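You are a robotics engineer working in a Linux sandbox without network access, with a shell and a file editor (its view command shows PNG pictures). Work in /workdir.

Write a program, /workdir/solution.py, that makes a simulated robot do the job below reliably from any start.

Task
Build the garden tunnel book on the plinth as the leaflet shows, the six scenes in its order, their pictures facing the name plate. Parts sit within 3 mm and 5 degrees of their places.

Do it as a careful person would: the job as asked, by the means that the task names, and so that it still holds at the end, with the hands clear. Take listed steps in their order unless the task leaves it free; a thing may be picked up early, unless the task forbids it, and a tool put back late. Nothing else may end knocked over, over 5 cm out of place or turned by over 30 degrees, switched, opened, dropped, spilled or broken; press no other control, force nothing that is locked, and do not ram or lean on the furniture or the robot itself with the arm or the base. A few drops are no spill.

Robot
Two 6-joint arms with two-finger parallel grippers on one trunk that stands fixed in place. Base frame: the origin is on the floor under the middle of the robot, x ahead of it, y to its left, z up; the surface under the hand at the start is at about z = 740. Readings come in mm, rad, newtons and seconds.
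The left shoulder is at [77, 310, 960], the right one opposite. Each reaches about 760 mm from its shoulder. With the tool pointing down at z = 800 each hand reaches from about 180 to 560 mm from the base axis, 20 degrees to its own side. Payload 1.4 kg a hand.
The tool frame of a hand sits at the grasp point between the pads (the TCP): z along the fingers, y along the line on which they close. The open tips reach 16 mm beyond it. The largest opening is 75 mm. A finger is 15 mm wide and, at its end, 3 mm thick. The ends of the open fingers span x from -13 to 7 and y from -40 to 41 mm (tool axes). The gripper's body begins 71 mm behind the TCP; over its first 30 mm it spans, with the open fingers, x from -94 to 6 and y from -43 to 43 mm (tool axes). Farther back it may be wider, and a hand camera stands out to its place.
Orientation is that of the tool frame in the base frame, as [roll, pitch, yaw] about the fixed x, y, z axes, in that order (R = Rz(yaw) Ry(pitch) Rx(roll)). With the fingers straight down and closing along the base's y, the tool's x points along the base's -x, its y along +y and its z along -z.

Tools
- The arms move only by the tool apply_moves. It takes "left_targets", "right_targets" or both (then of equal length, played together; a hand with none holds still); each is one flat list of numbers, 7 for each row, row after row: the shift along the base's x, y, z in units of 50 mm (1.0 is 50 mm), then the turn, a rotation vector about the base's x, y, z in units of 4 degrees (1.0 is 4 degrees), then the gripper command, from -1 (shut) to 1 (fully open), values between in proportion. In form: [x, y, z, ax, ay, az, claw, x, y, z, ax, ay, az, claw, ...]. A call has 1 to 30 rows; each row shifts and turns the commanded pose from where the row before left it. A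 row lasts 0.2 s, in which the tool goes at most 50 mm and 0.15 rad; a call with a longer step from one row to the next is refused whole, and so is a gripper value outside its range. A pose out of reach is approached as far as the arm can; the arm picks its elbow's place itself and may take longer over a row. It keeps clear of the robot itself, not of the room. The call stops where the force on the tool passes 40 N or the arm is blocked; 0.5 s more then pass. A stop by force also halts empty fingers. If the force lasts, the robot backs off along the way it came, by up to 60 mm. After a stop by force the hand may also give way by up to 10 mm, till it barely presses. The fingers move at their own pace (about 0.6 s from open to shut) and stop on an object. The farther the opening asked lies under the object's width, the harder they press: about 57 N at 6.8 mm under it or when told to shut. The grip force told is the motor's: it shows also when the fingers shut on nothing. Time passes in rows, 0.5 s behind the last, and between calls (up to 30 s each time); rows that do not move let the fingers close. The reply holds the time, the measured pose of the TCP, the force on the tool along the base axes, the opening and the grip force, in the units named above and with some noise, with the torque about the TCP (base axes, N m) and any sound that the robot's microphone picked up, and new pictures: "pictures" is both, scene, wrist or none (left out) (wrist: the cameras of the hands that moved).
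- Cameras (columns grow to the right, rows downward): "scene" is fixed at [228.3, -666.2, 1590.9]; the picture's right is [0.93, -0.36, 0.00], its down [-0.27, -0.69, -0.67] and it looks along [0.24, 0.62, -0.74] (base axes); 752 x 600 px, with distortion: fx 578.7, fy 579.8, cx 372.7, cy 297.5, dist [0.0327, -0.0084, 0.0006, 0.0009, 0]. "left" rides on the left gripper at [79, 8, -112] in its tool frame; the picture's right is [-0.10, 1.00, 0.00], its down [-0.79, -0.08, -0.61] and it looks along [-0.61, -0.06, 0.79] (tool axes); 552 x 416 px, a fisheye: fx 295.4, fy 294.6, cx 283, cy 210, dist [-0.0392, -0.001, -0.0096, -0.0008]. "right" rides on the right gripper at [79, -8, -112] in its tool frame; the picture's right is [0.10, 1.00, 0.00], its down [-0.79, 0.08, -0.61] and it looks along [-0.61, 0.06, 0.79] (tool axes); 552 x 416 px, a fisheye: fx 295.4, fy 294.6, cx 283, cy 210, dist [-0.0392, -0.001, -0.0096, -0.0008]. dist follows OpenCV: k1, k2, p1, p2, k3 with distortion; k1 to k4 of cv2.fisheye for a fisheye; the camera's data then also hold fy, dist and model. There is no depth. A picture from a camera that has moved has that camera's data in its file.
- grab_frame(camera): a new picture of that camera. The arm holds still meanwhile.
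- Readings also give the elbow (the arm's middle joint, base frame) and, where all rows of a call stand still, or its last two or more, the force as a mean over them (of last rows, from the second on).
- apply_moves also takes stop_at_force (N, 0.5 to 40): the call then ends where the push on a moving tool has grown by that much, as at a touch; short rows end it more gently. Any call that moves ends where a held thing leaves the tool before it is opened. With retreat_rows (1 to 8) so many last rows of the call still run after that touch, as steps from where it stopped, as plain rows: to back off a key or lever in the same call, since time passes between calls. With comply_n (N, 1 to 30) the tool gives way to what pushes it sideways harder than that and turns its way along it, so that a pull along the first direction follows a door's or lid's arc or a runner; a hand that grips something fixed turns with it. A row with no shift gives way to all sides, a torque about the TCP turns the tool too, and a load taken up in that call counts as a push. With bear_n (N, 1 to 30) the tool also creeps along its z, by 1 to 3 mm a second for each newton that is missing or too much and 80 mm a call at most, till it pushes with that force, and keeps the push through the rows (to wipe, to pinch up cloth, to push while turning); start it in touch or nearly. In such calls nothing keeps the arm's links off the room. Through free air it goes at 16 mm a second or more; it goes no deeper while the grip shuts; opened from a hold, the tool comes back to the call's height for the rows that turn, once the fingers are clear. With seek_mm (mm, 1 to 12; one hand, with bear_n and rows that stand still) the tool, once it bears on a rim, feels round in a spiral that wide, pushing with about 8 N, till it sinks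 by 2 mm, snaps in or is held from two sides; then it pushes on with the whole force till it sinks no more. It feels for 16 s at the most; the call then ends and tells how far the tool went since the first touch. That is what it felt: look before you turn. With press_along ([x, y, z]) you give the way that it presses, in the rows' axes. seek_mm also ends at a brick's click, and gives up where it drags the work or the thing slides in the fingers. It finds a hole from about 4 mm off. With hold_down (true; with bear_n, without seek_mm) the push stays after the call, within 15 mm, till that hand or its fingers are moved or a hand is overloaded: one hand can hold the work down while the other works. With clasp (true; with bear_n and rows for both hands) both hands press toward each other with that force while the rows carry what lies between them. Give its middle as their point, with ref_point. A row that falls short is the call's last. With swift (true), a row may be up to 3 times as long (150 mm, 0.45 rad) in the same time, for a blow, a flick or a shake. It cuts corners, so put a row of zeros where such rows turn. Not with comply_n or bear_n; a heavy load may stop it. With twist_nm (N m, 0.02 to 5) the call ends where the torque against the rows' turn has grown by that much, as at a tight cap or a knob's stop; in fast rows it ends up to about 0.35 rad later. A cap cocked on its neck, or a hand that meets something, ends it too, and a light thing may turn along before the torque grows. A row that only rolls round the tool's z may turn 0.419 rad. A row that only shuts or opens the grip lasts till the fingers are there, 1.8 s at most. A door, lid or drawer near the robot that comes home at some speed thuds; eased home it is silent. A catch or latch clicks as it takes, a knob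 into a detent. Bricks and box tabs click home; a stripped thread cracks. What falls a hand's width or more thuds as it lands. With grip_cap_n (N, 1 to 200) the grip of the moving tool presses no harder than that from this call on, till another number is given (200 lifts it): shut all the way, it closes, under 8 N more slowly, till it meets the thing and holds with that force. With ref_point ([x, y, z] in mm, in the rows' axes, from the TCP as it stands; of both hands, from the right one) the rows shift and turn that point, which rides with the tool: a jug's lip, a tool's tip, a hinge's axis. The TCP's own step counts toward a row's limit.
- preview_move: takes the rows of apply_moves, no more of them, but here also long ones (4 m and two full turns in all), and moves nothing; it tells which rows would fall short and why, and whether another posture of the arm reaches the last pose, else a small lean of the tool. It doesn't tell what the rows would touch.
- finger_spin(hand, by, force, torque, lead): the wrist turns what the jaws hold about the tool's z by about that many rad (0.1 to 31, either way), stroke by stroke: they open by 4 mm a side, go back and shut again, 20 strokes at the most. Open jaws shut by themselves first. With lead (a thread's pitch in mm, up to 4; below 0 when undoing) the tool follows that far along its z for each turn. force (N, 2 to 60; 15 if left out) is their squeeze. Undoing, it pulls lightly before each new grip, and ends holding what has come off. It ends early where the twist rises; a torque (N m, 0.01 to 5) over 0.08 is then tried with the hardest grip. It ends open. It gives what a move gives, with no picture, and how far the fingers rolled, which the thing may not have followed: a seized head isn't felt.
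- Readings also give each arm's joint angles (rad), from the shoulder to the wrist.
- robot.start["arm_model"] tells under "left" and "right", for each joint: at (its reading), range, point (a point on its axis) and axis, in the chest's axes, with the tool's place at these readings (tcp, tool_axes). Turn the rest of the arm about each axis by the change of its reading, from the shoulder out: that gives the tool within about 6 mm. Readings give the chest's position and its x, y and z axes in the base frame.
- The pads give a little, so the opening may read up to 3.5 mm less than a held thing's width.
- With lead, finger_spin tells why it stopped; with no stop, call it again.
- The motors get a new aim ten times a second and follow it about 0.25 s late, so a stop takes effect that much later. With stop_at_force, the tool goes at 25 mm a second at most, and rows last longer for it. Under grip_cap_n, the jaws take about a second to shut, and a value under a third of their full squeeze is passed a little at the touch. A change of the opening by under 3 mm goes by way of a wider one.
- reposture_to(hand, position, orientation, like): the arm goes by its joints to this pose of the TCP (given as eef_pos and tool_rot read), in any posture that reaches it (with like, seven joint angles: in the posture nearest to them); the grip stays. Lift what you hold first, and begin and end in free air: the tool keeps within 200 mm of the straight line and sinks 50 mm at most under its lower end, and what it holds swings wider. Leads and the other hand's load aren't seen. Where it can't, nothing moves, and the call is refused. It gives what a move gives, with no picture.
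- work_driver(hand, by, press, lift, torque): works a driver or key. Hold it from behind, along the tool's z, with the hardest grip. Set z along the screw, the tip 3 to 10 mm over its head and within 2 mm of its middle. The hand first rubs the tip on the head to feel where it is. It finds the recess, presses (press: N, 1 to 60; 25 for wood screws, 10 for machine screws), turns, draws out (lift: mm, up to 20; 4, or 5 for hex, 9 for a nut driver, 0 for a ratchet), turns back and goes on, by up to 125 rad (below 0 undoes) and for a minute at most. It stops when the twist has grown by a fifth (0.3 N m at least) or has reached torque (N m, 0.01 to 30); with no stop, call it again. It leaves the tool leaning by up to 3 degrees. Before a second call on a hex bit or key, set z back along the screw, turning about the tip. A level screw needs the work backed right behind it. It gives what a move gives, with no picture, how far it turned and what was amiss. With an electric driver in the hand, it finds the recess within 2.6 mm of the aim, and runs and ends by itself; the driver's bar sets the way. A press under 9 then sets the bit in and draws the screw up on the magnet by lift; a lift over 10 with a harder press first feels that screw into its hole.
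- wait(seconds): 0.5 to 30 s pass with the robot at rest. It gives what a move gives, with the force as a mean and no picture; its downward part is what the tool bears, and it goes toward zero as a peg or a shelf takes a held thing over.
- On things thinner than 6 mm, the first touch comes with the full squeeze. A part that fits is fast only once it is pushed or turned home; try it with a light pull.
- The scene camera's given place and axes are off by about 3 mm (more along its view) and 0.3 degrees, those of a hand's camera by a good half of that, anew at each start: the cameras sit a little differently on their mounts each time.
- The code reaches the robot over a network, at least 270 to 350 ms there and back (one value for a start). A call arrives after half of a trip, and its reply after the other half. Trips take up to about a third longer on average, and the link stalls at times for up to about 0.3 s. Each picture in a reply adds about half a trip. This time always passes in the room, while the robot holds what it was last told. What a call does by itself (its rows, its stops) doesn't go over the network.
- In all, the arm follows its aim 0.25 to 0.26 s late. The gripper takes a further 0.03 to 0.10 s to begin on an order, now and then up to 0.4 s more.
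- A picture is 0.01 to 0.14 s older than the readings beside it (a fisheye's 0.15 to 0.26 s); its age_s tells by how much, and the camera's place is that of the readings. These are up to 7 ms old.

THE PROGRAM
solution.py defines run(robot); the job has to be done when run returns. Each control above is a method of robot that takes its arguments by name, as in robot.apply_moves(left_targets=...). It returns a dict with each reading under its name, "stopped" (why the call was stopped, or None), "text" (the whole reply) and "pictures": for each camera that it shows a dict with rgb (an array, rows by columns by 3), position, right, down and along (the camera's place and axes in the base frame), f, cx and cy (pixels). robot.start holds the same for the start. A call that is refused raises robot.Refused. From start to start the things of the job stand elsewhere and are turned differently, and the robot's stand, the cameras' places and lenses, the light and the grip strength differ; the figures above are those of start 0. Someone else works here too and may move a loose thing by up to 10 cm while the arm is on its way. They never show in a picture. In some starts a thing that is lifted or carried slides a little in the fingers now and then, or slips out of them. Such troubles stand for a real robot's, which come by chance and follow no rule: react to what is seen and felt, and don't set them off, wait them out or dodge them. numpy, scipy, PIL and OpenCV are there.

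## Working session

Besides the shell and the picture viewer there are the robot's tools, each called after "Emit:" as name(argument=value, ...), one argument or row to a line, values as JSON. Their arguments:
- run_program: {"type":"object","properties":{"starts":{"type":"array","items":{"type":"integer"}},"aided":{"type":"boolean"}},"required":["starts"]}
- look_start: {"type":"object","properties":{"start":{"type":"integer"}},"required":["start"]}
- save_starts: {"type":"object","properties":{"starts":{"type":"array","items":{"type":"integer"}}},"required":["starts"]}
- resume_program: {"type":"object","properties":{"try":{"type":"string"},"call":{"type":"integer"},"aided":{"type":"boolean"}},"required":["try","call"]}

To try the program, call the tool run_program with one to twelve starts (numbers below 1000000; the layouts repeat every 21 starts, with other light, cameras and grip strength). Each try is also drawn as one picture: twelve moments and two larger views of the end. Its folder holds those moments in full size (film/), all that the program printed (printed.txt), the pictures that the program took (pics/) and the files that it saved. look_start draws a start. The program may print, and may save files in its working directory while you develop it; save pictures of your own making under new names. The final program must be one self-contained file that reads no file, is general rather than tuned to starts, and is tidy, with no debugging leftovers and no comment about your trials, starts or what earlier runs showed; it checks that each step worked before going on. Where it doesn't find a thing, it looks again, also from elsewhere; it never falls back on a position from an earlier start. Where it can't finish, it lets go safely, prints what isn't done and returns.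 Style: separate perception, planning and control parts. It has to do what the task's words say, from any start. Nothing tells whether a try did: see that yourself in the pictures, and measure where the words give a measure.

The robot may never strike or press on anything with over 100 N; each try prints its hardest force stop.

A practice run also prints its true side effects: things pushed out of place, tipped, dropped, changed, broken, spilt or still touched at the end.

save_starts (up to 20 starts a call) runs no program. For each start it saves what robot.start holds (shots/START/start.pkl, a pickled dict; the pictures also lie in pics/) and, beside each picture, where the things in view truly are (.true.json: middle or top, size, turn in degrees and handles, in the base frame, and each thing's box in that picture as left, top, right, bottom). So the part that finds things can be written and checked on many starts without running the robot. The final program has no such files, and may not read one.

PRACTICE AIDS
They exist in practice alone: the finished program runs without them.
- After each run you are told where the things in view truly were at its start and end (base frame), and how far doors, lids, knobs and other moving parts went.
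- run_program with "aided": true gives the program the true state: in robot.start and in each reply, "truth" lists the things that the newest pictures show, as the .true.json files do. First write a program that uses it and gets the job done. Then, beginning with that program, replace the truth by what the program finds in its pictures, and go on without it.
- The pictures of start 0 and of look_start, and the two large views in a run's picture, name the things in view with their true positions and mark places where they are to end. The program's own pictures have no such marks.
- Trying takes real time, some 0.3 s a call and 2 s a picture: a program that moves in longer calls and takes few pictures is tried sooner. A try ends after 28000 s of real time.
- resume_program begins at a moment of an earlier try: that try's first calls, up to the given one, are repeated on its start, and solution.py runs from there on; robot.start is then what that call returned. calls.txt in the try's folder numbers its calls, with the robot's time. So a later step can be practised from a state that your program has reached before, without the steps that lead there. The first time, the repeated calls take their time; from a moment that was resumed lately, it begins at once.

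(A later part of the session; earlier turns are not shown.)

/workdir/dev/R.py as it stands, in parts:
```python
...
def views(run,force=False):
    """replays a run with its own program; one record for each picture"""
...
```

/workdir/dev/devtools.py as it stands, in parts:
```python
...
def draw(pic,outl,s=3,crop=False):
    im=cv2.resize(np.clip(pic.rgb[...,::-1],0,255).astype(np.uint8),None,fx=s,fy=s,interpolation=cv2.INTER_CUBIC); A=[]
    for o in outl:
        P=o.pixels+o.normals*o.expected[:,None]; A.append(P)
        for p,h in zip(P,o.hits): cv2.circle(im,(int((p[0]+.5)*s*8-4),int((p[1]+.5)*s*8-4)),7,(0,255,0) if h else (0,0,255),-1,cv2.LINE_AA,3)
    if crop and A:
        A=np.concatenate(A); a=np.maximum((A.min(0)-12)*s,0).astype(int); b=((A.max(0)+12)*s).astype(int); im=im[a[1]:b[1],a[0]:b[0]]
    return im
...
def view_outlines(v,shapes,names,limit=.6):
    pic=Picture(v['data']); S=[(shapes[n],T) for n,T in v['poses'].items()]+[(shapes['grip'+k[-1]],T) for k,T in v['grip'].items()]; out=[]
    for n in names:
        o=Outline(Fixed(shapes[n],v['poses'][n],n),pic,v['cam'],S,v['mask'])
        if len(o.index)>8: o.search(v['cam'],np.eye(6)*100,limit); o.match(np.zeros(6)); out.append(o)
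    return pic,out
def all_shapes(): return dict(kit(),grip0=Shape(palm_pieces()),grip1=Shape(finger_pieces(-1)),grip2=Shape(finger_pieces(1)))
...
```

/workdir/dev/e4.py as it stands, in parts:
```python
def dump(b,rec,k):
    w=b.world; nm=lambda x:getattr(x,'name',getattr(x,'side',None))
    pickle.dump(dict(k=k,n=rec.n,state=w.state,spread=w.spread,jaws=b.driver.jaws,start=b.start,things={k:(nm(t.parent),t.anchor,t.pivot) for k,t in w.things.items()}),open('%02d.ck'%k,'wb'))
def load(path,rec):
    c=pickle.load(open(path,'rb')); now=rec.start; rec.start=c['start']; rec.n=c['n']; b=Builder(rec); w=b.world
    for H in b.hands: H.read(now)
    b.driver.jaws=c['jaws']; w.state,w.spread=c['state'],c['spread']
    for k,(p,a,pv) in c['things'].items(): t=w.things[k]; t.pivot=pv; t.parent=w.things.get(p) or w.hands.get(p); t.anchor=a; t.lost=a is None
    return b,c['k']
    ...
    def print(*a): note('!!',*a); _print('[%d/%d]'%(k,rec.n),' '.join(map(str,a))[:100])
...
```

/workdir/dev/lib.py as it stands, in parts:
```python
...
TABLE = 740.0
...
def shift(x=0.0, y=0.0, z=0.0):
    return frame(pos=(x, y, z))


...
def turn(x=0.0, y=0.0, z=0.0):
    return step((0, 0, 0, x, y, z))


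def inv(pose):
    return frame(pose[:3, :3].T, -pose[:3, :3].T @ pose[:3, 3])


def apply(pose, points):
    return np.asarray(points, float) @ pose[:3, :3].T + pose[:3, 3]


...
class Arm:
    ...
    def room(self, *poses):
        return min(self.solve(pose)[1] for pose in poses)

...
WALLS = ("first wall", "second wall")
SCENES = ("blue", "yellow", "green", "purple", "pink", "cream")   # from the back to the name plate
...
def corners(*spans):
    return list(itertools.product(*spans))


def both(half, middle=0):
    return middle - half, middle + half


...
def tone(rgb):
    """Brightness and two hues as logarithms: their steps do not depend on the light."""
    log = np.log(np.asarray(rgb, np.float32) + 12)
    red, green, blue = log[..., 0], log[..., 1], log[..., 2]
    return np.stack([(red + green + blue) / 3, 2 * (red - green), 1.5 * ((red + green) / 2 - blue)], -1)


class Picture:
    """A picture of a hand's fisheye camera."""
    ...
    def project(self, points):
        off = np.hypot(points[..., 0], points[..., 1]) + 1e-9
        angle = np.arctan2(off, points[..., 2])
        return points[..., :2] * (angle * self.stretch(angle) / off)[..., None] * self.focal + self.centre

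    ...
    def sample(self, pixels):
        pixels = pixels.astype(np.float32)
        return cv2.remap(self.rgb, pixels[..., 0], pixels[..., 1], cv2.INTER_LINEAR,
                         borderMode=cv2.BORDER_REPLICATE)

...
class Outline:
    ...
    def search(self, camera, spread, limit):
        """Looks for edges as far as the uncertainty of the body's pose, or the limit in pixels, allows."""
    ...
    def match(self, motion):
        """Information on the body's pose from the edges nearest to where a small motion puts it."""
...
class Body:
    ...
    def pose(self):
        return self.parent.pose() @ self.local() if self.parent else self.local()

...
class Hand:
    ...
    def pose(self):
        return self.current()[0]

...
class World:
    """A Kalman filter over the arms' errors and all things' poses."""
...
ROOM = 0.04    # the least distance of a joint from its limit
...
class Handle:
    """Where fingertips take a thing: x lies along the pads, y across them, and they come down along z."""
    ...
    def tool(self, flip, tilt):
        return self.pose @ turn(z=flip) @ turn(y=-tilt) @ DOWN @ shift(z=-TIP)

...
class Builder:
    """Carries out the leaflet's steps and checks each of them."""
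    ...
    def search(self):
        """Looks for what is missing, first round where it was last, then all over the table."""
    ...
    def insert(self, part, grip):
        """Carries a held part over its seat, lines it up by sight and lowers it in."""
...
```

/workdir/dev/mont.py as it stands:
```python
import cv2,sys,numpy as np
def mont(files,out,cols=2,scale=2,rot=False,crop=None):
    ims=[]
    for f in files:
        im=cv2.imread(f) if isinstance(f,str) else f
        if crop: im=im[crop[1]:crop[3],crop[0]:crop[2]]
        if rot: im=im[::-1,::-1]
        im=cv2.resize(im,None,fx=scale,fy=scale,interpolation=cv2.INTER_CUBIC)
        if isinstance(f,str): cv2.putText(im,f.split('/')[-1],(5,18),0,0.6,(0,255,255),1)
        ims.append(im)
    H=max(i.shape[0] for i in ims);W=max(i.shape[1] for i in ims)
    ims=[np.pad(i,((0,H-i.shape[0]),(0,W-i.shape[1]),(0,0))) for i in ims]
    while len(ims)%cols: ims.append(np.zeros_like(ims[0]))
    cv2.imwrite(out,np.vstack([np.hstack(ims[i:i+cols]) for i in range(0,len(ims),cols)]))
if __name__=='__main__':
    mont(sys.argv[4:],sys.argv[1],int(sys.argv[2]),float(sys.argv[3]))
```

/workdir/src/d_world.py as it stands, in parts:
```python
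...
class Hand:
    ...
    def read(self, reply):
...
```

```bash
cd /workdir; cat > dev/t69.py <<'EOF'
import glob,re,sys,collections,numpy as np
SH={'first wall':'W1','second wall':'W2'}; D=collections.defaultdict(list)
for f in sorted(sum((glob.glob('/workdir/runs/%s*/notes.txt'%r) for r in sys.argv[1:]),[])):
    L=open(f).read().split('\n')
    for i,l in enumerate(L):
        if l.startswith('  seated') or 'not to be seen' in l:
            looks=[x for x in L[max(0,i-8):i] if x.startswith('   look')][-2:]
            m=re.match(r'   look . (first wall|second wall|\w+)',looks[0]); n=m[1]; k=SH.get(n,n[:4]); row=[]
            for x in looks:
                m=re.search(r' %s (\d+)/(\d+)'%k,x[10+len(n):]); row.append('%s/%s'%m.groups() if m else '-')
            D[n].append(' '.join(row)+('!' if 'not to' in l else ''))
for n in D: print(n,' | '.join(D[n]))
EOF
python dev/t69.py 038 039; tail -25 runs/039_start171/notes.txt | cut -c1-200; grep -h -E "slid|!!" runs/039*/notes.txt | cut -c1-120 | sort | uniq -c | sort -rn | head -40
```

```text
first wall 734/92 245/71 | 780/89 272/69 | 170/85 288/73 | 183/80 245/63 | 174/82 245/63 | 797/92 378/80 | 181/92 276/65 | 780/94 245/77 | 183/86 276/65 | 748/88 238/73 | 820/88 253/74 | 183/82 259/61
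second wall 170/91 260/66 | 166/84 367/88 | 309/77 269/57 | 254/75 301/75 | 371/81 243/84 | 167/80 301/63 | 339/88 245/66 | 163/72 254/65 | 245/85 375/77 | 185/80 241/82 | 172/69 300/61 | 315/85 256/73
blue 13/68 94/69 | 11/100 84/77 | 41/88 86/95 | 37/85 78/89 | 30/83 90/96 | 12/100 97/76 | 41/96 91/77 | 8/79 86/72 | 38/94 93/92 | 8/90 97/78 | 11/66 95/75 | 40/94 94/90
yellow 109/70 102/48 | 113/79 64/35 | - 82/33 | - 92/18! | - 85/25 | 105/81 72/49 | - 95/34 | 97/85 93/51 | - 93/18! | 100/79 105/57 | 96/78 107/42 | - 108/11!
green 115/52 66/68 | 117/56 81/63 | - 84/51 | - 73/50 | - 63/72 | 119/59 86/78 | - 90/60 | 100/63 97/61 | - 75/53 | 102/63 94/61 | 97/58 103/51 | - 90/46
purple - 93/93 | 18/91 74/86 | 61/48 68/85 | 59/42 60/90 | 70/50 66/87 | - 59/84 | 73/39 79/82 | - 63/85 | 64/49 80/88 | 15/59 55/88 | - 91/58 | 68/46 65/83
pink 81/49 99/92 | 82/57 99/82 | - 89/67 | - 113/79 | - 114/86 | 81/47 114/99 | - 108/72 | 77/44 87/92 | 7/40 71/84 | 90/42 97/85 | 73/35 116/81 | - 99/94
cream - 134/93 | 12/80 108/94 | 62/46 83/72 | 44/75 94/90 | 45/83 129/92 | - 73/94 | 43/65 67/95 | - 62/95 | 60/80 84/81 | 21/91 93/92 | - 83/70 | 64/72 95/98
roof 418/82 685/85 | 409/85 686/84 | 356/82 666/81 | 344/81 658/84 | 379/82 681/86 | 356/82 656/87 | 374/80 671/86 | 413/84 688/83 | 429/80 661/84 | 453/82 665/83 | 489/93 745/88 | 392/81 669/79 | 367/76 663/84
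crest 45/70 63/30 | 47/73 38/83 | 44/72 45/82 | 42/67 69/48 | 55/88 65/60 | 43/70 71/45 | 42/72 63/15 | 43/69 45/80 | 51/76 63/61 | 48/82 36/72 | 42/68 65/47 | 55/70 37/81
   look r roof board plin 446/94 BL 450/85 BR 189/47 W1 139/89 blue 25/97 yell 74/68 gree 42/59 pink 66/89 crea 57/87 f 76/81 f 72/76
== step 1 call 13 t 33.50 real 63 cpu 11
drag right flip 180 tilt 20 12 [324.69   0.   739.86   0.01   0.02 131.43]
   second guess plinth 528.08 0.01 443.36 0.86
   look r plinth plin 443/85 roof 12/51 cres 28/59 BL 222/90 BR 489/75 blue 33/94 purp 128/82 pink 12/92 crea 221/62 f 77/91 f 73/67
!! the plinth has been moved
!! no hand reaches the plinth
!! no hand reaches the plinth
!! no hand reaches the plinth
!! no hand reaches the plinth
!! no hand reaches the plinth
!! NOT DONE ['first wall', 'second wall', 'blue', 'yellow', 'green', 'purple', 'pink', 'cream', 'roof', 'crest']
plinth [618.57 -39.4  739.96  -0.     0.01  93.3 ]
roof [ 509.15 -376.58  749.27    0.18    0.38   82.77]
crest [ 594.11 -330.54  748.74   -0.12    0.19  -90.41]
wall board [532.28 262.88 740.08  -0.02  -0.03 -95.24]
roof board [ 528.81 -271.6   740.09    0.06    0.01  -90.44]
first wall [536.71 313.62 748.48   0.19   0.14 -95.15]
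second wall [541.67 368.2  748.59  -0.02  -0.09 -95.11]
blue [591.65 187.13 748.8   -2.89   3.12 -95.32]
yellow [503.93 195.01 749.1   -2.65   2.8  -95.08]
green [460.09 199.06 748.9   -2.62   2.83 -95.11]
purple [ 485.27 -199.    748.89    2.55   -2.49  -90.53]
pink [547.72 190.77 748.92  -2.83   3.07 -95.2 ]
cream [ 551.22 -199.6   748.8     2.85   -2.79  -90.39]
      5 !! no hand reaches the plinth
      3 !! the yellow is not to be seen where it was put
      1 !! the plinth has been moved
      1 !! the left arm has stopped: stopped in row 13 (left hand): the held thing left the tool; the commanded pose is now the 
      1 !! the first wall's place has been moved
      1 !! NOT DONE ['first wall', 'second wall', 'blue', 'yellow', 'green', 'purple', 'pink', 'cream', 'roof', 'crest']
      1    slid [-2.44  0.53 -2.11] 4.70 28.38 -12.45 -58.94 -60.84 -76.08
      1    slid [-0.85 -0.08 -3.54] 51.56 40.78 -51.45
      1    slid [-0.16 -0.06 -6.21] -16.31 21.64 -46.67 -51.62 -51.88 -59.87
      1    slid [-0.01  0.04 -8.13] 40.93 23.76 29.22
      1    slid [ 1.61 -0.2  -5.41] 32.57 42.01 -31.87 -16.22 -29.74 -63.82
      1    slid [ 1.27  0.   -3.13] 34.66 -33.58 17.28
      1    slid [ 0.18 -0.02 -5.18] 62.83 52.23 1.91 -30.15 -36.85 -62.56
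      1    slid [ -0.77  -0.04 -10.27] -23.38 16.00 19.00 -57.98 -57.56 -60.79
```

```bash
cd /workdir; ls runs/039_start171/pics/*.png | tail -3; ls runs/039_start163/pics | awk -F_ '$1>=155 && $1<=168' | grep png | tr '\n' ' '; sed -n 60,141p src/a_geometry.py
```

```text
runs/039_start171/pics/013_right.png
runs/039_start171/pics/017_right.png
runs/039_start171/pics/020_right.png
156_right.png 157_left.png 161_left.png 164_left.png 168_left.png     return np.block([[rot, np.radians(skew(pose[:3, 3]) @ rot)], [np.zeros((3, 3)), rot]])


def gap(a, b):
    """Distance and angle between two poses."""
    six = unstep(inv(a) @ b)
    return np.linalg.norm(six[:3]), np.linalg.norm(six[3:])


def blend(a, b, share):
    six = unstep(inv(a) @ b)
    return a @ step(six * share)


def heading(pose):
    return np.degrees(np.arctan2(pose[1, 0], pose[0, 0]))


def level(pose):
    """The pose on the table that lies under this one."""
    return shift(*pose[:2, 3], TABLE) @ turn(z=heading(pose))


DOWN = turn(y=180)


class Arm:
    """Kinematics of one arm as its motors read it."""
    WRIST = (-45, 0, -166)
    SHOULDER, UPPER, FORE, LINK, BEND = 20.0, 264.0, 252.2, 74.1, 0.2402
    STRAIGHT = 0.91   # cosine of the elbow's angle; an arm that is straighter does not come to rest
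    MOVING = [0, 1, 3, 4, 5, 6]

    def __init__(self, model, chest):
        self.at, self.range, points, axes = (
            np.array(model[key], float)[self.MOVING] for key in ("at", "range", "point", "axis"))
        self.points = points + chest
        self.axes = axes / np.linalg.norm(axes, axis=1, keepdims=True)
        self.base = self.points[0]
        self.tool = frame(Rotation.from_matrix(np.transpose(model["tool_axes"])).as_matrix(),
                          np.add(model["tcp"], chest))

    def chain(self, joints):
        """The tool's pose, and a point and the direction of each joint's axis."""
        pose, points, axes = np.eye(4), [], []
        for point, axis, angle in zip(self.points, self.axes, joints - self.at):
            points.append(apply(pose, point))
            axes.append(pose[:3, :3] @ axis)
            rot = cv2.Rodrigues(axis * angle)[0]
            pose = pose @ frame(rot, point - rot @ point)
        return pose @ self.tool, np.array(points), np.array(axes)

    def solve(self, pose):
        """Joint angles for a pose of the tool, and how far they stay from their limits."""
        hand = self.axes[0, 2]
        wrist = apply(pose, self.WRIST) - self.base
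        swing = np.arctan2(wrist[1], wrist[0])
        out = np.array([np.cos(swing), np.sin(swing), 0])
        across = np.array([-out[1], out[0], 0])
        along = pose[:3, 2]
        lean = np.arcsin(np.clip(along @ across, -1, 1))
        pitch = np.arctan2(along @ out, along[2]) % (2 * np.pi)
        far = wrist @ out - self.SHOULDER - self.LINK * np.sin(pitch)
        high = wrist[2] + self.base[2] - self.points[1, 2] - self.LINK * np.cos(pitch)
        span = (far ** 2 + high ** 2 - self.UPPER ** 2 - self.FORE ** 2) / (2 * self.UPPER * self.FORE)
        elbow = np.arccos(np.clip(span, -1, 1))
        lift = np.arctan2(far, high) - np.arctan2(self.FORE * np.sin(elbow),
                                                  self.UPPER + self.FORE * np.cos(elbow))
        unrolled = skew(across) @ along
        roll = np.arctan2(skew(unrolled) @ pose[:3, 0] @ along, unrolled @ pose[:3, 0])
        bend = elbow + self.BEND
        joints = np.array([hand * swing, lift, bend, pitch - lift - bend, np.pi / 2 - hand * lean, hand * roll])
        room = min((joints - self.range[:, 0]).min(), (self.range[:, 1] - joints).min(), 2 * (self.STRAIGHT - span))
        return joints, room

    def room(self, *poses):
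        return min(self.solve(pose)[1] for pose in poses)

    def loads(self, joints):
        """How hard the hand's weight bears on the shoulder, the elbow and the wrist, in shares."""
        tool, points, axes = self.chain(joints)
        return np.cross(axes[1:4], apply(tool, (-45, 0, -110)) - points[1:4])[:, 2] / (-400, -250, -100)
```

```bash
cd /workdir; python dev/mont.py dev/v/m1.png 2 1.7 runs/039_start163/pics/168_left.png runs/039_start172/pics/$(ls runs/039_start172/pics | grep png | awk -F_ '$1>=166 && $1<=171' | grep left | tail -1) runs/039_start171/pics/020_right.png runs/039_start171/pics/017_right.png; grep -n -B3 -A12 "not to be seen" runs/039_start163/notes.txt | cut -c1-200; grep -B3 -A6 "slid .-0.01  0.04" runs/039*/notes.txt | cut -c1-240
```

```text
157-   look r yellow plin 330/90 BL 326/83 BR 72/95 W1 138/84 W2 161/76 blue 25/90 gree 53/73 purp 33/97 pink 74/87 crea 29/48 f 81/60 f 74/74
158-   second guess yellow 92.75 0.18 92.75 0.18
159-   look l yellow plin 151/97 roof 25/90 BL 310/93 BR 39/99 W1 520/93 W2 271/81 blue 74/82 yell 92/18 gree 107/84 pink 69/91 f 54/70 f 76/83
160:!! the yellow is not to be seen where it was put
161-   view r plin 293/100 roof 104/56 cres 17/90 BL 407/65 BR 295/94 W1 247/82 W2 235/81 blue 110/91 gree 86/73 purp 67/94 crea 67/82 f 76/82 f 72/76
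162-  fit yell 13/14 [507.68 150.29 748.85  -0.06   0.01 -93.02]
163-  fit yell 149/59 [305.25 -18.8  766.53   0.97  -0.64 129.97]
164-== step 7 call 167 t 292.10 real 578 cpu 54
165-take green left flip 180 tilt 10
166-   look l green plin 56/80 BL 901/81 W2 17/71 gree 100/66 pink 208/80 f 56/49 f 62/96
167-   aim [ 3.63 -1.97 36.44] lean -4.27 joints [0.31 0.77 1.23 1.25 1.71 1.87]
168-   look l green plin 67/85 BL 1070/66 gree 118/77 pink 240/85 f 54/27 f 62/94
169-   aim [-0.92  1.23 -0.57] lean -4.26 joints [0.3  0.81 1.32 1.13 1.72 1.88]
170-   closing lean 0 abs -4.26
171-   shut 1.60 [ 0.3  -0.12  1.37  0.01 -0.25 -0.18]
172-   second guess green 150.35 0.42 150.62 0.51
runs/039_start166/notes.txt-   closing lean 10 abs 6.22
runs/039_start166/notes.txt-   shut 1.90 [ 0.98 -0.72  3.14 -0.12  0.36 -0.21]
runs/039_start166/notes.txt-   look l blue BL 735/79 blue 69/85 yell 269/82 gree 255/64 pink 161/73
runs/039_start166/notes.txt:   slid [-0.01  0.04 -8.13] 40.93 23.76 29.22
runs/039_start166/notes.txt-   look r blue plin 333/85 BL 124/85 BR 206/98 W1 146/84 W2 80/85 blue 88/79 yell 37/83 purp 71/98 pink 32/88 crea 45/66 f 89/70 f 75/73
runs/039_start166/notes.txt-   look l blue plin 237/98 roof 27/60 BL 193/40 BR 240/76 W1 570/89 W2 288/83 blue 65/84 purp 13/95 pink 4/99 crea 24/82
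runs/039_start166/notes.txt-  offset 0.89 5.71 [ 0.63 -0.73  5.71 -0.14  0.69 -0.2 ] in hand [-0.13  0.15 -6.49  0.06  1.19 -0.27]
runs/039_start166/notes.txt-   look r blue plin 334/86 BL 118/85 BR 208/97 W1 145/82 W2 82/84 blue 88/85 yell 31/82 purp 70/98 pink 31/82 crea 46/69 f 90/76 f 75/74
runs/039_start166/notes.txt-   look l blue plin 239/99 roof 29/58 BL 198/43 BR 242/70 W1 570/90 W2 307/86 blue 65/88 purp 14/99 pink 4/100 crea 24/59
runs/039_start166/notes.txt-  offset 1.74 6.17 [-1.73 -0.46  6.17 -0.18  0.5  -0.21] in hand [-0.08  0.15 -6.42  0.03  1.22 -0.31]
```

View /workdir/dev/v/m1.png

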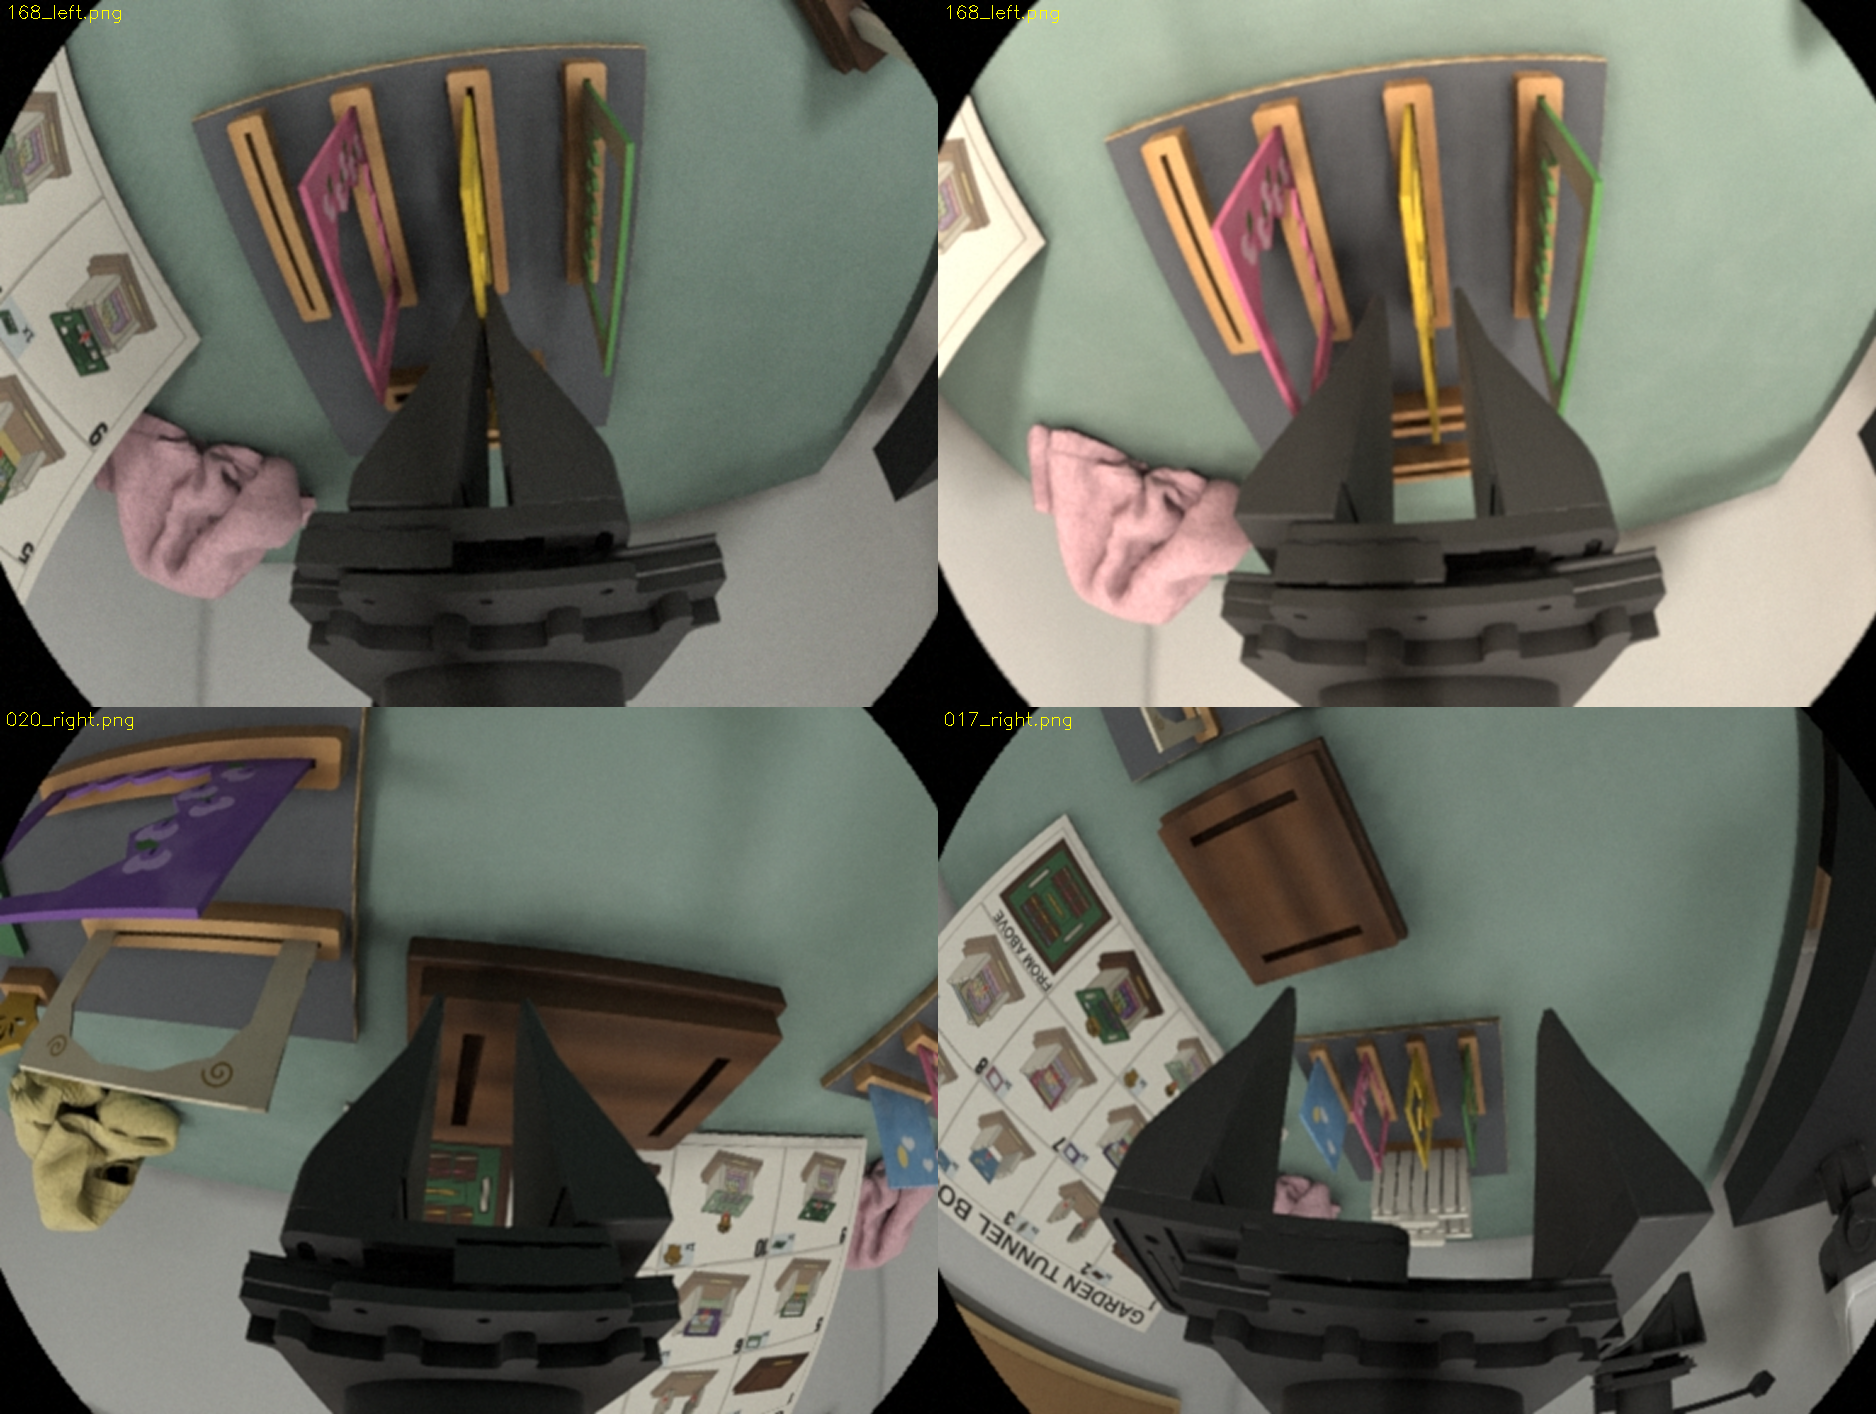

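```bash
cd /workdir; cat > dev/t70.py <<'EOF'
# reach map for the plinth's rim grips
import sys,pickle,itertools,numpy as np
sys.path.insert(0,'/workdir/dev')
from lib import *
st=pickle.load(open('/workdir/shots/0/start.pkl','rb')); w=World(st)
def ok(pose,ys,tilts):
    for h,x,y,flip,tilt in itertools.product(w.hands.values(),both(65.5),ys,(0,180),tilts):
        t=pose@Handle(shift(x,y,17)@turn(z=90),17,9,2.8).tool(flip,tilt)
        if h.arm.room(t,shift(z=12)@t)>ROOM+.03: return True
for ys,tilts in (((0,),range(-10,31,5)),((0,-25,25),range(-10,31,5)),((0,-25,25),range(-10,46,5)),((0,-25,25),range(-10,61,5))):
    print(ys,tilts)
    for y in (0,60,120):
        print('  y',y,[max([x for x in range(520,740,10) if ok(shift(x,y,TABLE)@turn(z=yaw),ys,tilts)] or [0]) for yaw in range(0,180,15)])
EOF
python dev/t70.py
cat > dev/t71.py <<'EOF'
import sys,pickle,numpy as np
sys.path.insert(0,'/workdir/dev')
exec(open('/workdir/dev/lib.py').read()); exec(open('/workdir/dev/devtools.py').read())
from mont import mont
sh=all_shapes(); ims=[]
for run,tag,n in (('039_start163',6,'yellow'),('039_start172',6,'yellow'),('039_start165',6,'yellow'),('039_start166',12,'crest')):
    L=pickle.load(open('/workdir/runs/%s/log.pkl'%run,'rb')); V=pickle.load(open('/workdir/runs/%s/views.pkl'%run,'rb'))
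    v=[v for v in V if v['tag']==tag and v['parents'].get(n) in ('plinth','roof')][1]
    v['data']=L[v['i']][1]['pictures'][v['side']]; v['mask']=np.unpackbits(v['mask']).reshape(416,552)>0
    pic,o=view_outlines(v,sh,[n]); ims+=[draw(pic,o,4)[200:1100,700:1600],draw(pic,[],4)[200:1100,700:1600]]
mont(ims,'/workdir/dev/v/m1.png',4,.55)
EOF
python dev/t71.py
```

```text
(0,) range(-10, 31, 5)
  y 0 [590, 610, 610, 600, 600, 610, 610, 610, 600, 600, 610, 610]
  y 60 [620, 630, 640, 630, 620, 620, 630, 640, 630, 620, 590, 590]
  y 120 [630, 650, 660, 660, 640, 630, 650, 660, 660, 640, 620, 610]
(0, -25, 25) range(-10, 31, 5)
  y 0 [610, 620, 630, 630, 610, 630, 630, 630, 610, 630, 630, 620]
  y 60 [620, 650, 660, 660, 640, 640, 660, 660, 650, 620, 590, 590]
  y 120 [630, 660, 670, 680, 670, 660, 670, 680, 670, 650, 620, 610]
(0, -25, 25) range(-10, 46, 5)
  y 0 [630, 670, 690, 690, 680, 690, 690, 690, 680, 690, 690, 670]
  y 60 [640, 680, 710, 720, 710, 710, 720, 710, 690, 660, 660, 650]
  y 120 [640, 690, 720, 730, 730, 720, 730, 730, 720, 680, 630, 610]
(0, -25, 25) range(-10, 61, 5)
  y 0 [650, 700, 730, 730, 730, 730, 730, 730, 730, 730, 730, 700]
  y 60 [650, 710, 730, 730, 730, 730, 730, 730, 730, 720, 710, 690]
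  y 120 [650, 710, 730, 730, 730, 730, 730, 730, 730, 710, 680, 660]
```

View /workdir/dev/v/m1.png

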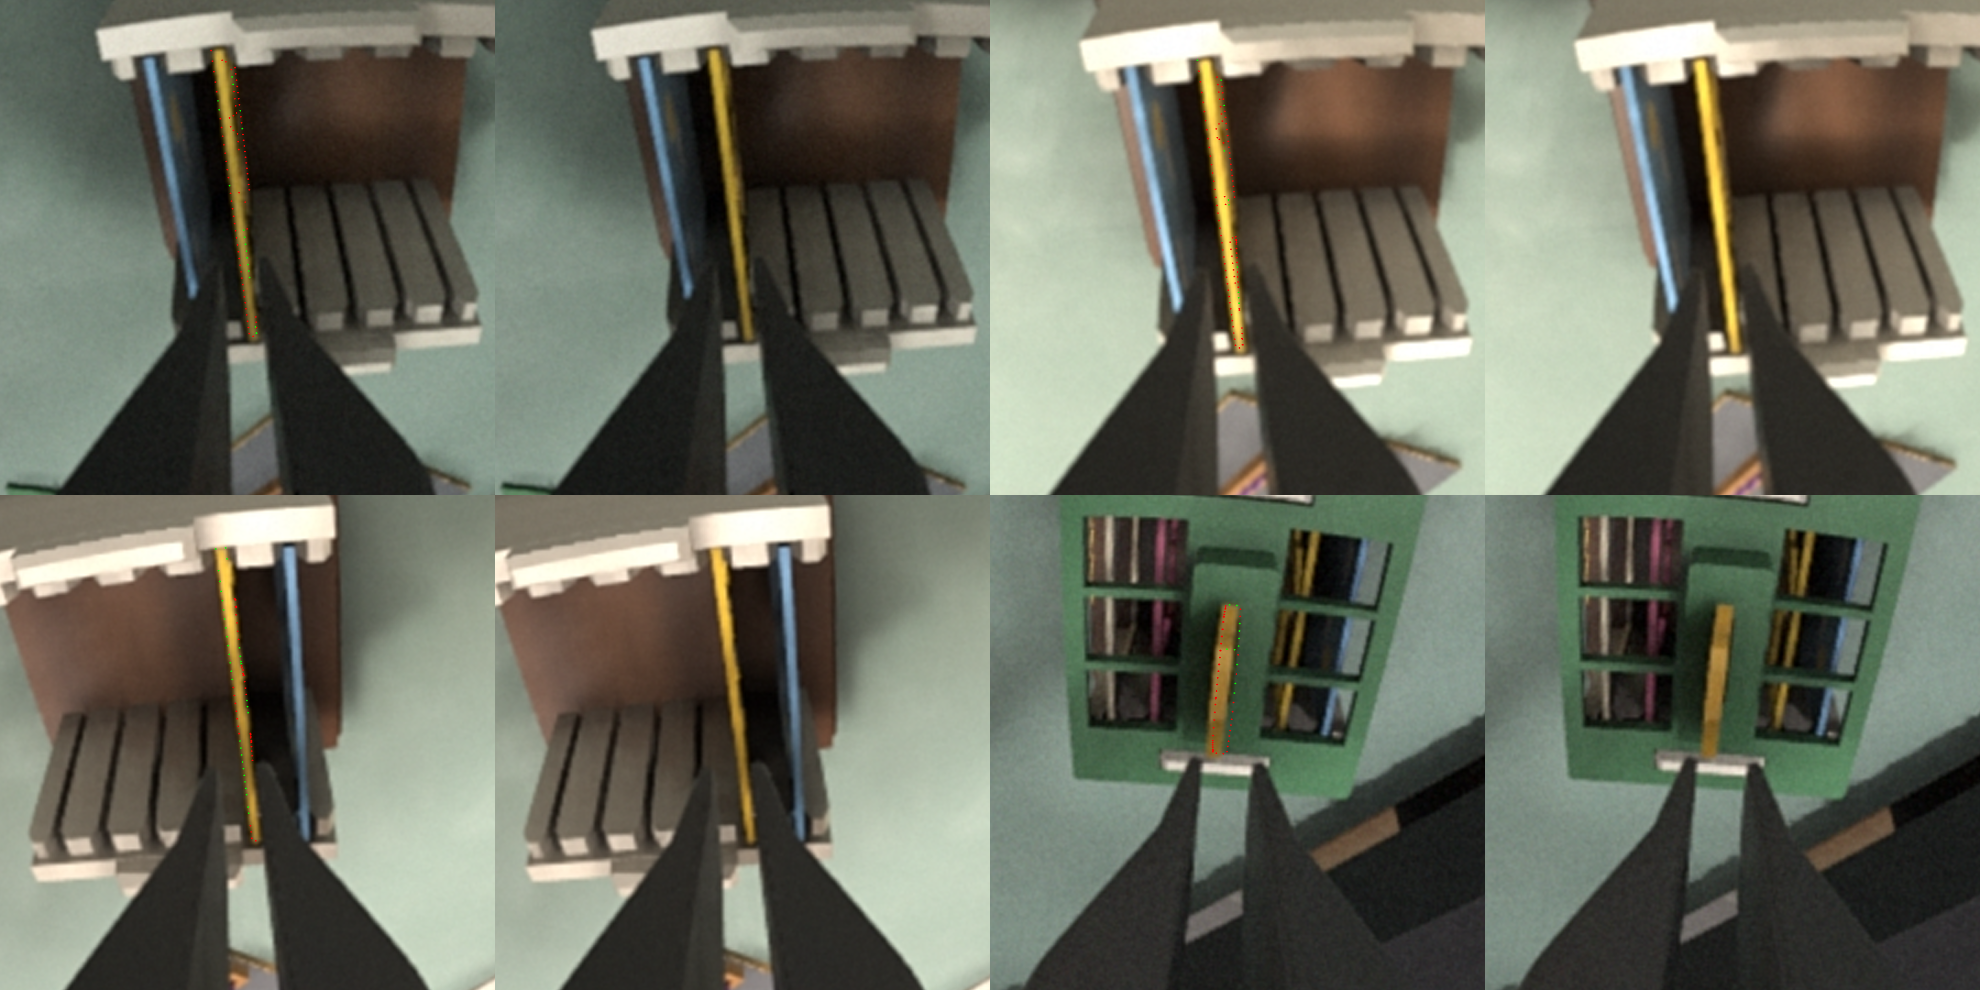

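```bash
cd /workdir; cat > dev/t72.py <<'EOF'
# strict and loose support of parts that are there, absent or turned
import sys,pickle,glob,collections,numpy as np
sys.path.insert(0,'/workdir/dev')
exec(open('/workdir/dev/lib.py').read()); exec(open('/workdir/dev/devtools.py').read())
sh=all_shapes(); D=collections.defaultdict(list); ORDER=Builder.ORDER
def sc(v,n):
    pic,o=view_outlines(v,sh,[n])
    if not o: return (0,0,0)
    o=o[0]; return o.share.sum(),o.score,o.share@(o.quality.max(1)>.3)/o.share.sum()
for run in sys.argv[2:]:
    L=pickle.load(open(run+'/log.pkl','rb')); V=pickle.load(open(run+'/views.pkl','rb'))
    for v in V: v['data']=L[v['i']][1]['pictures'][v['side']]; v['mask']=np.unpackbits(v['mask']).reshape(416,552)>0
    for k,n in enumerate(ORDER):
        held=[v for v in V if v['tag']==k+3 and n in v['held']]
        if not held: continue
        side=held[0]['held'][n]; rel=[v for v in V if v['tag']==k+3 and v['parents'].get(n) in ('plinth','roof')][:2]
        for v in held:
            if np.linalg.norm((v['poses'][n]-v['poses']['plinth'])[:2,3])>70: continue
            lab='own' if v['side']==side else 'watch'
            D[n,'held '+lab].append(sc(v,n))
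            for a in (-25,25):
                piv=shift(z=dict(roof=11,crest=28).get(n,55)); ax=turn(x=a) if n in WALLS else turn(y=a)
                D[n,'turned '+lab].append(sc(dict(v,poses=dict(v['poses'],**{n:v['poses'][n]@piv@ax@inv(piv)})),n))
        for v,lab in zip(rel,('watch','own')):
            D[n,'released '+lab].append(sc(v,n))
            if n in SCENES[:-1]:
                m=ORDER[k+1]; D[m,'absent '+lab].append(sc(dict(v,poses=dict(v['poses'],**{m:v['poses'][n]@shift(y=-16)})),m))
            if n=='roof':
                D['crest','absent '+lab].append(sc(dict(v,poses=dict(v['poses'],crest=v['poses'][n]@shift(z=6))),'crest'))
            if n=='cream':
                D['roof','absent '+lab].append(sc(dict(v,poses=dict(v['poses'],roof=v['poses']['plinth']@shift(z=102))),'roof'))
    for v in V:
        if v['tag']==13:
            for n in ('roof','crest'): D[n,'inspect'].append(sc(v,n))
pickle.dump(D,open(sys.argv[1],'wb'))
EOF
(python dev/t72.py /tmp/q1.pkl runs/039_start16[1-6] & python dev/t72.py /tmp/q2.pkl runs/039_start16[7-9] runs/039_start170 runs/039_start172 runs/038_start154; wait)
cat > dev/t73.py <<'EOF'
import pickle,numpy as np
A,B=(pickle.load(open('/tmp/q%d.pkl'%k,'rb')) for k in (1,2))
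for k in sorted(set(A)|set(B)):
    a=np.array(A[k]+B[k]); a=a[a[:,0]>25]
    if len(a): print('%-12s%-15s n%3d ext %3d strict %-14s loose %s'%(*k,len(a),np.median(a[:,0]),(100*np.percentile(a[:,1],(0,50,100))).round().astype(int),(100*np.percentile(a[:,2],(0,10,50,90,100))).round().astype(int)))
EOF
python dev/t73.py
```

```text
blue        held own        n 62 ext  73 strict [ 45  86 100]  loose [ 45  79  89  96 100]
blue        held watch      n 56 ext  77 strict [ 59  92 100]  loose [ 65  75  97 100 100]
blue        released own    n 12 ext  92 strict [70 78 97]     loose [ 78  81  94  99 100]
blue        released watch  n  6 ext  39 strict [83 93 96]     loose [ 92  95  98 100 100]
blue        turned own      n121 ext  56 strict [ 0 41 58]     loose [ 26  54  70  84 100]
blue        turned watch    n113 ext  80 strict [ 0 10 20]     loose [ 9 19 32 44 50]
cream       absent own      n 12 ext 122 strict [0 3 9]        loose [ 3  5  9 24 33]
cream       absent watch    n  6 ext  84 strict [12 20 26]     loose [22 26 40 43 43]
cream       held own        n 61 ext  75 strict [ 78  95 100]  loose [ 84  90  98 100 100]
cream       held watch      n 58 ext 109 strict [51 84 97]     loose [ 72  87  96  99 100]
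cream       released own    n 12 ext  88 strict [70 92 99]     loose [ 89  90  98 100 100]
cream       released watch  n  6 ext  53 strict [59 70 75]     loose [77 82 93 95 95]
cream       turned own      n119 ext  66 strict [23 47 69]     loose [ 60  74  85  94 100]
cream       turned watch    n116 ext 115 strict [ 6 12 22]     loose [26 34 42 50 70]
crest       absent own      n 12 ext  46 strict [ 0  2 10]     loose [ 0  0  6 16 18]
crest       absent watch    n 12 ext  36 strict [ 0  5 12]     loose [ 5  7 13 15 18]
crest       held own        n 41 ext  33 strict [39 73 92]     loose [ 47  73  89  97 100]
crest       held watch      n 69 ext  43 strict [63 80 89]     loose [ 77  86  94  99 100]
crest       inspect         n 24 ext  52 strict [56 80 95]     loose [ 81  93  97 100 100]
crest       released own    n 12 ext  59 strict [18 60 83]     loose [50 57 69 90 92]
crest       released watch  n 12 ext  44 strict [67 72 88]     loose [ 84  87  93  98 100]
crest       turned own      n 92 ext  31 strict [19 46 83]     loose [29 42 58 86 93]
crest       turned watch    n131 ext  44 strict [11 24 42]     loose [49 55 64 74 85]
first wall  held own        n 75 ext 161 strict [51 83 94]     loose [63 79 89 94 98]
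first wall  held watch      n 61 ext 150 strict [46 89 97]     loose [64 75 94 98 99]
first wall  released own    n 12 ext 256 strict [61 70 80]     loose [69 70 80 85 86]
first wall  released watch  n 12 ext 459 strict [81 89 94]     loose [83 84 94 97 97]
first wall  turned own      n150 ext 134 strict [12 35 70]     loose [24 30 53 79 82]
first wall  turned watch    n122 ext 181 strict [ 5 12 21]     loose [25 30 43 48 66]
green       absent own      n 12 ext 111 strict [0 3 7]        loose [ 7  7 14 28 28]
green       absent watch    n  6 ext 110 strict [4 5 7]        loose [11 12 16 20 22]
green       held own        n 57 ext 101 strict [26 50 83]     loose [51 67 79 92 99]
green       held watch      n 53 ext 175 strict [40 67 90]     loose [61 71 85 93 97]
green       released own    n 12 ext  80 strict [47 60 77]     loose [67 68 78 89 95]
green       released watch  n  6 ext 108 strict [52 59 64]     loose [71 72 75 79 82]
green       turned own      n116 ext  66 strict [ 2 19 33]     loose [27 46 57 71 86]
green       turned watch    n110 ext 174 strict [ 0 16 26]     loose [17 37 46 54 72]
pink        absent own      n 12 ext 110 strict [ 1  4 10]     loose [ 4  5 18 29 31]
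pink        absent watch    n  6 ext  59 strict [4 5 7]        loose [ 8  8 11 12 13]
pink        held own        n 58 ext  64 strict [48 87 97]     loose [67 75 90 95 97]
pink        held watch      n 53 ext 135 strict [38 83 97]     loose [ 54  73  94  99 100]
pink        released own    n 12 ext  99 strict [ 71  85 100]  loose [ 85  86  94  99 100]
pink        released watch  n  6 ext  81 strict [35 46 60]     loose [50 53 64 73 75]
pink        turned own      n111 ext  75 strict [19 41 52]     loose [ 43  52  68  82 100]
pink        turned watch    n106 ext 155 strict [ 5 12 20]     loose [25 31 38 46 55]
purple      absent own      n 12 ext 114 strict [ 1  7 23]     loose [ 2  3 12 41 44]
purple      absent watch    n  6 ext  75 strict [2 4 7]        loose [28 29 32 39 40]
purple      held own        n 58 ext  65 strict [54 71 92]     loose [54 67 77 92 96]
purple      held watch      n 56 ext 108 strict [38 86 95]     loose [50 74 93 97 98]
purple      released own    n 12 ext  64 strict [70 87 93]     loose [76 87 91 94 96]
purple      released watch  n  6 ext  65 strict [39 46 50]     loose [51 51 55 61 62]
purple      turned own      n112 ext  58 strict [ 8 34 63]     loose [23 49 68 84 94]
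purple      turned watch    n112 ext 131 strict [ 4 12 20]     loose [13 34 42 56 61]
roof        absent own      n 12 ext 629 strict [2 4 7]        loose [11 12 15 20 22]
roof        absent watch    n 12 ext 408 strict [ 6  9 13]     loose [33 34 40 46 50]
roof        held own        n 61 ext 611 strict [83 87 91]     loose [87 89 92 94 95]
roof        held watch      n 61 ext 365 strict [69 79 90]     loose [77 82 89 93 97]
roof        inspect         n 24 ext 503 strict [76 84 88]     loose [81 86 90 94 95]
roof        released own    n 12 ext 669 strict [80 85 88]     loose [88 88 90 92 93]
roof        released watch  n 12 ext 386 strict [77 83 86]     loose [84 87 90 93 95]
roof        turned own      n122 ext 540 strict [ 8 13 21]     loose [25 29 36 44 49]
roof        turned watch    n122 ext 309 strict [ 8 13 21]     loose [31 38 44 53 59]
second wall held own        n 73 ext 180 strict [45 85 94]     loose [64 81 90 93 96]
second wall held watch      n 61 ext 137 strict [47 81 94]     loose [57 77 94 97 98]
second wall released own    n 12 ext 257 strict [58 70 89]     loose [70 72 78 89 95]
second wall released watch  n 12 ext 212 strict [69 81 92]     loose [77 79 89 95 95]
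second wall turned own      n146 ext 139 strict [ 8 35 74]     loose [25 31 56 78 85]
second wall turned watch    n122 ext 166 strict [ 5 12 21]     loose [19 30 43 54 60]
yellow      absent own      n 12 ext 122 strict [0 1 2]        loose [0 1 1 3 6]
yellow      absent watch    n  6 ext 105 strict [1 3 6]        loose [ 8 10 19 22 23]
yellow      held own        n 66 ext  88 strict [23 51 84]     loose [43 57 76 83 87]
yellow      held watch      n 60 ext 180 strict [41 81 97]     loose [ 62  81  95  99 100]
yellow      released own    n 12 ext  90 strict [ 8 31 58]     loose [32 39 47 62 68]
yellow      released watch  n  6 ext 102 strict [68 78 85]     loose [90 90 93 95 95]
yellow      turned own      n132 ext  64 strict [ 3 23 47]     loose [19 47 57 69 80]
yellow      turned watch    n127 ext 186 strict [ 5 12 30]     loose [24 30 37 46 57]
```

```bash
cd /workdir; cat > dev/t74.py <<'EOF'
# the top edge of a scene as a line in the picture
import sys,pickle,glob,collections,numpy as np
sys.path.insert(0,'/workdir/dev')
exec(open('/workdir/dev/lib.py').read()); exec(open('/workdir/dev/devtools.py').read())
D=collections.defaultdict(list)
def line(v,T):
    pic=Picture(v['data']); spots=np.reshape(corners(range(-40,41,4),range(-5,6),(73.6,)),(21,11,3))
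    b=tone(pic.sample(pic.project(apply(inv(v['cam'])@T,spots))))[...,0]
    return np.median(b[:,3:8].max(1)-b[:,[0,-1]].mean(1))
for run in sorted(glob.glob('/workdir/runs/03[89]_*')):
    L=pickle.load(open(run+'/log.pkl','rb')); V=pickle.load(open(run+'/views.pkl','rb'))
    for k,n in enumerate(SCENES):
        rel=[v for v in V if v['tag']==k+5 and v['parents'].get(n)=='plinth'][1:2]
        for v in rel:
            v['data']=L[v['i']][1]['pictures'][v['side']]
            D[n,'there'].append(line(v,v['poses'][n]))
            for j in range(k+1,6): D[SCENES[j],'absent'].append(line(v,v['poses'][n]@shift(y=-16*(j-k))))
for k in sorted(D): print(k,len(D[k]),np.percentile(D[k],(0,10,50,90,100)))
EOF
python dev/t74.py
```

```text
('blue', 'there') 12 [0.89 0.91 1.04 1.11 1.15]
('cream', 'absent') 60 [-0.06  0.01  0.04  0.16  0.23]
('cream', 'there') 12 [0.98 1.15 1.3  1.44 1.45]
('green', 'absent') 24 [0.03 0.05 0.08 0.12 0.14]
('green', 'there') 12 [0.74 0.82 0.94 1.04 1.11]
('pink', 'absent') 48 [-0.12 -0.06  0.04  0.1   0.22]
('pink', 'there') 12 [0.94 0.97 1.03 1.21 1.24]
('purple', 'absent') 36 [0.01 0.03 0.04 0.08 0.09]
('purple', 'there') 12 [0.71 0.74 0.84 0.89 0.91]
('yellow', 'absent') 12 [-0.01  0.01  0.03  0.09  0.09]
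('yellow', 'there') 12 [1.02 1.13 1.28 1.55 1.57]
```

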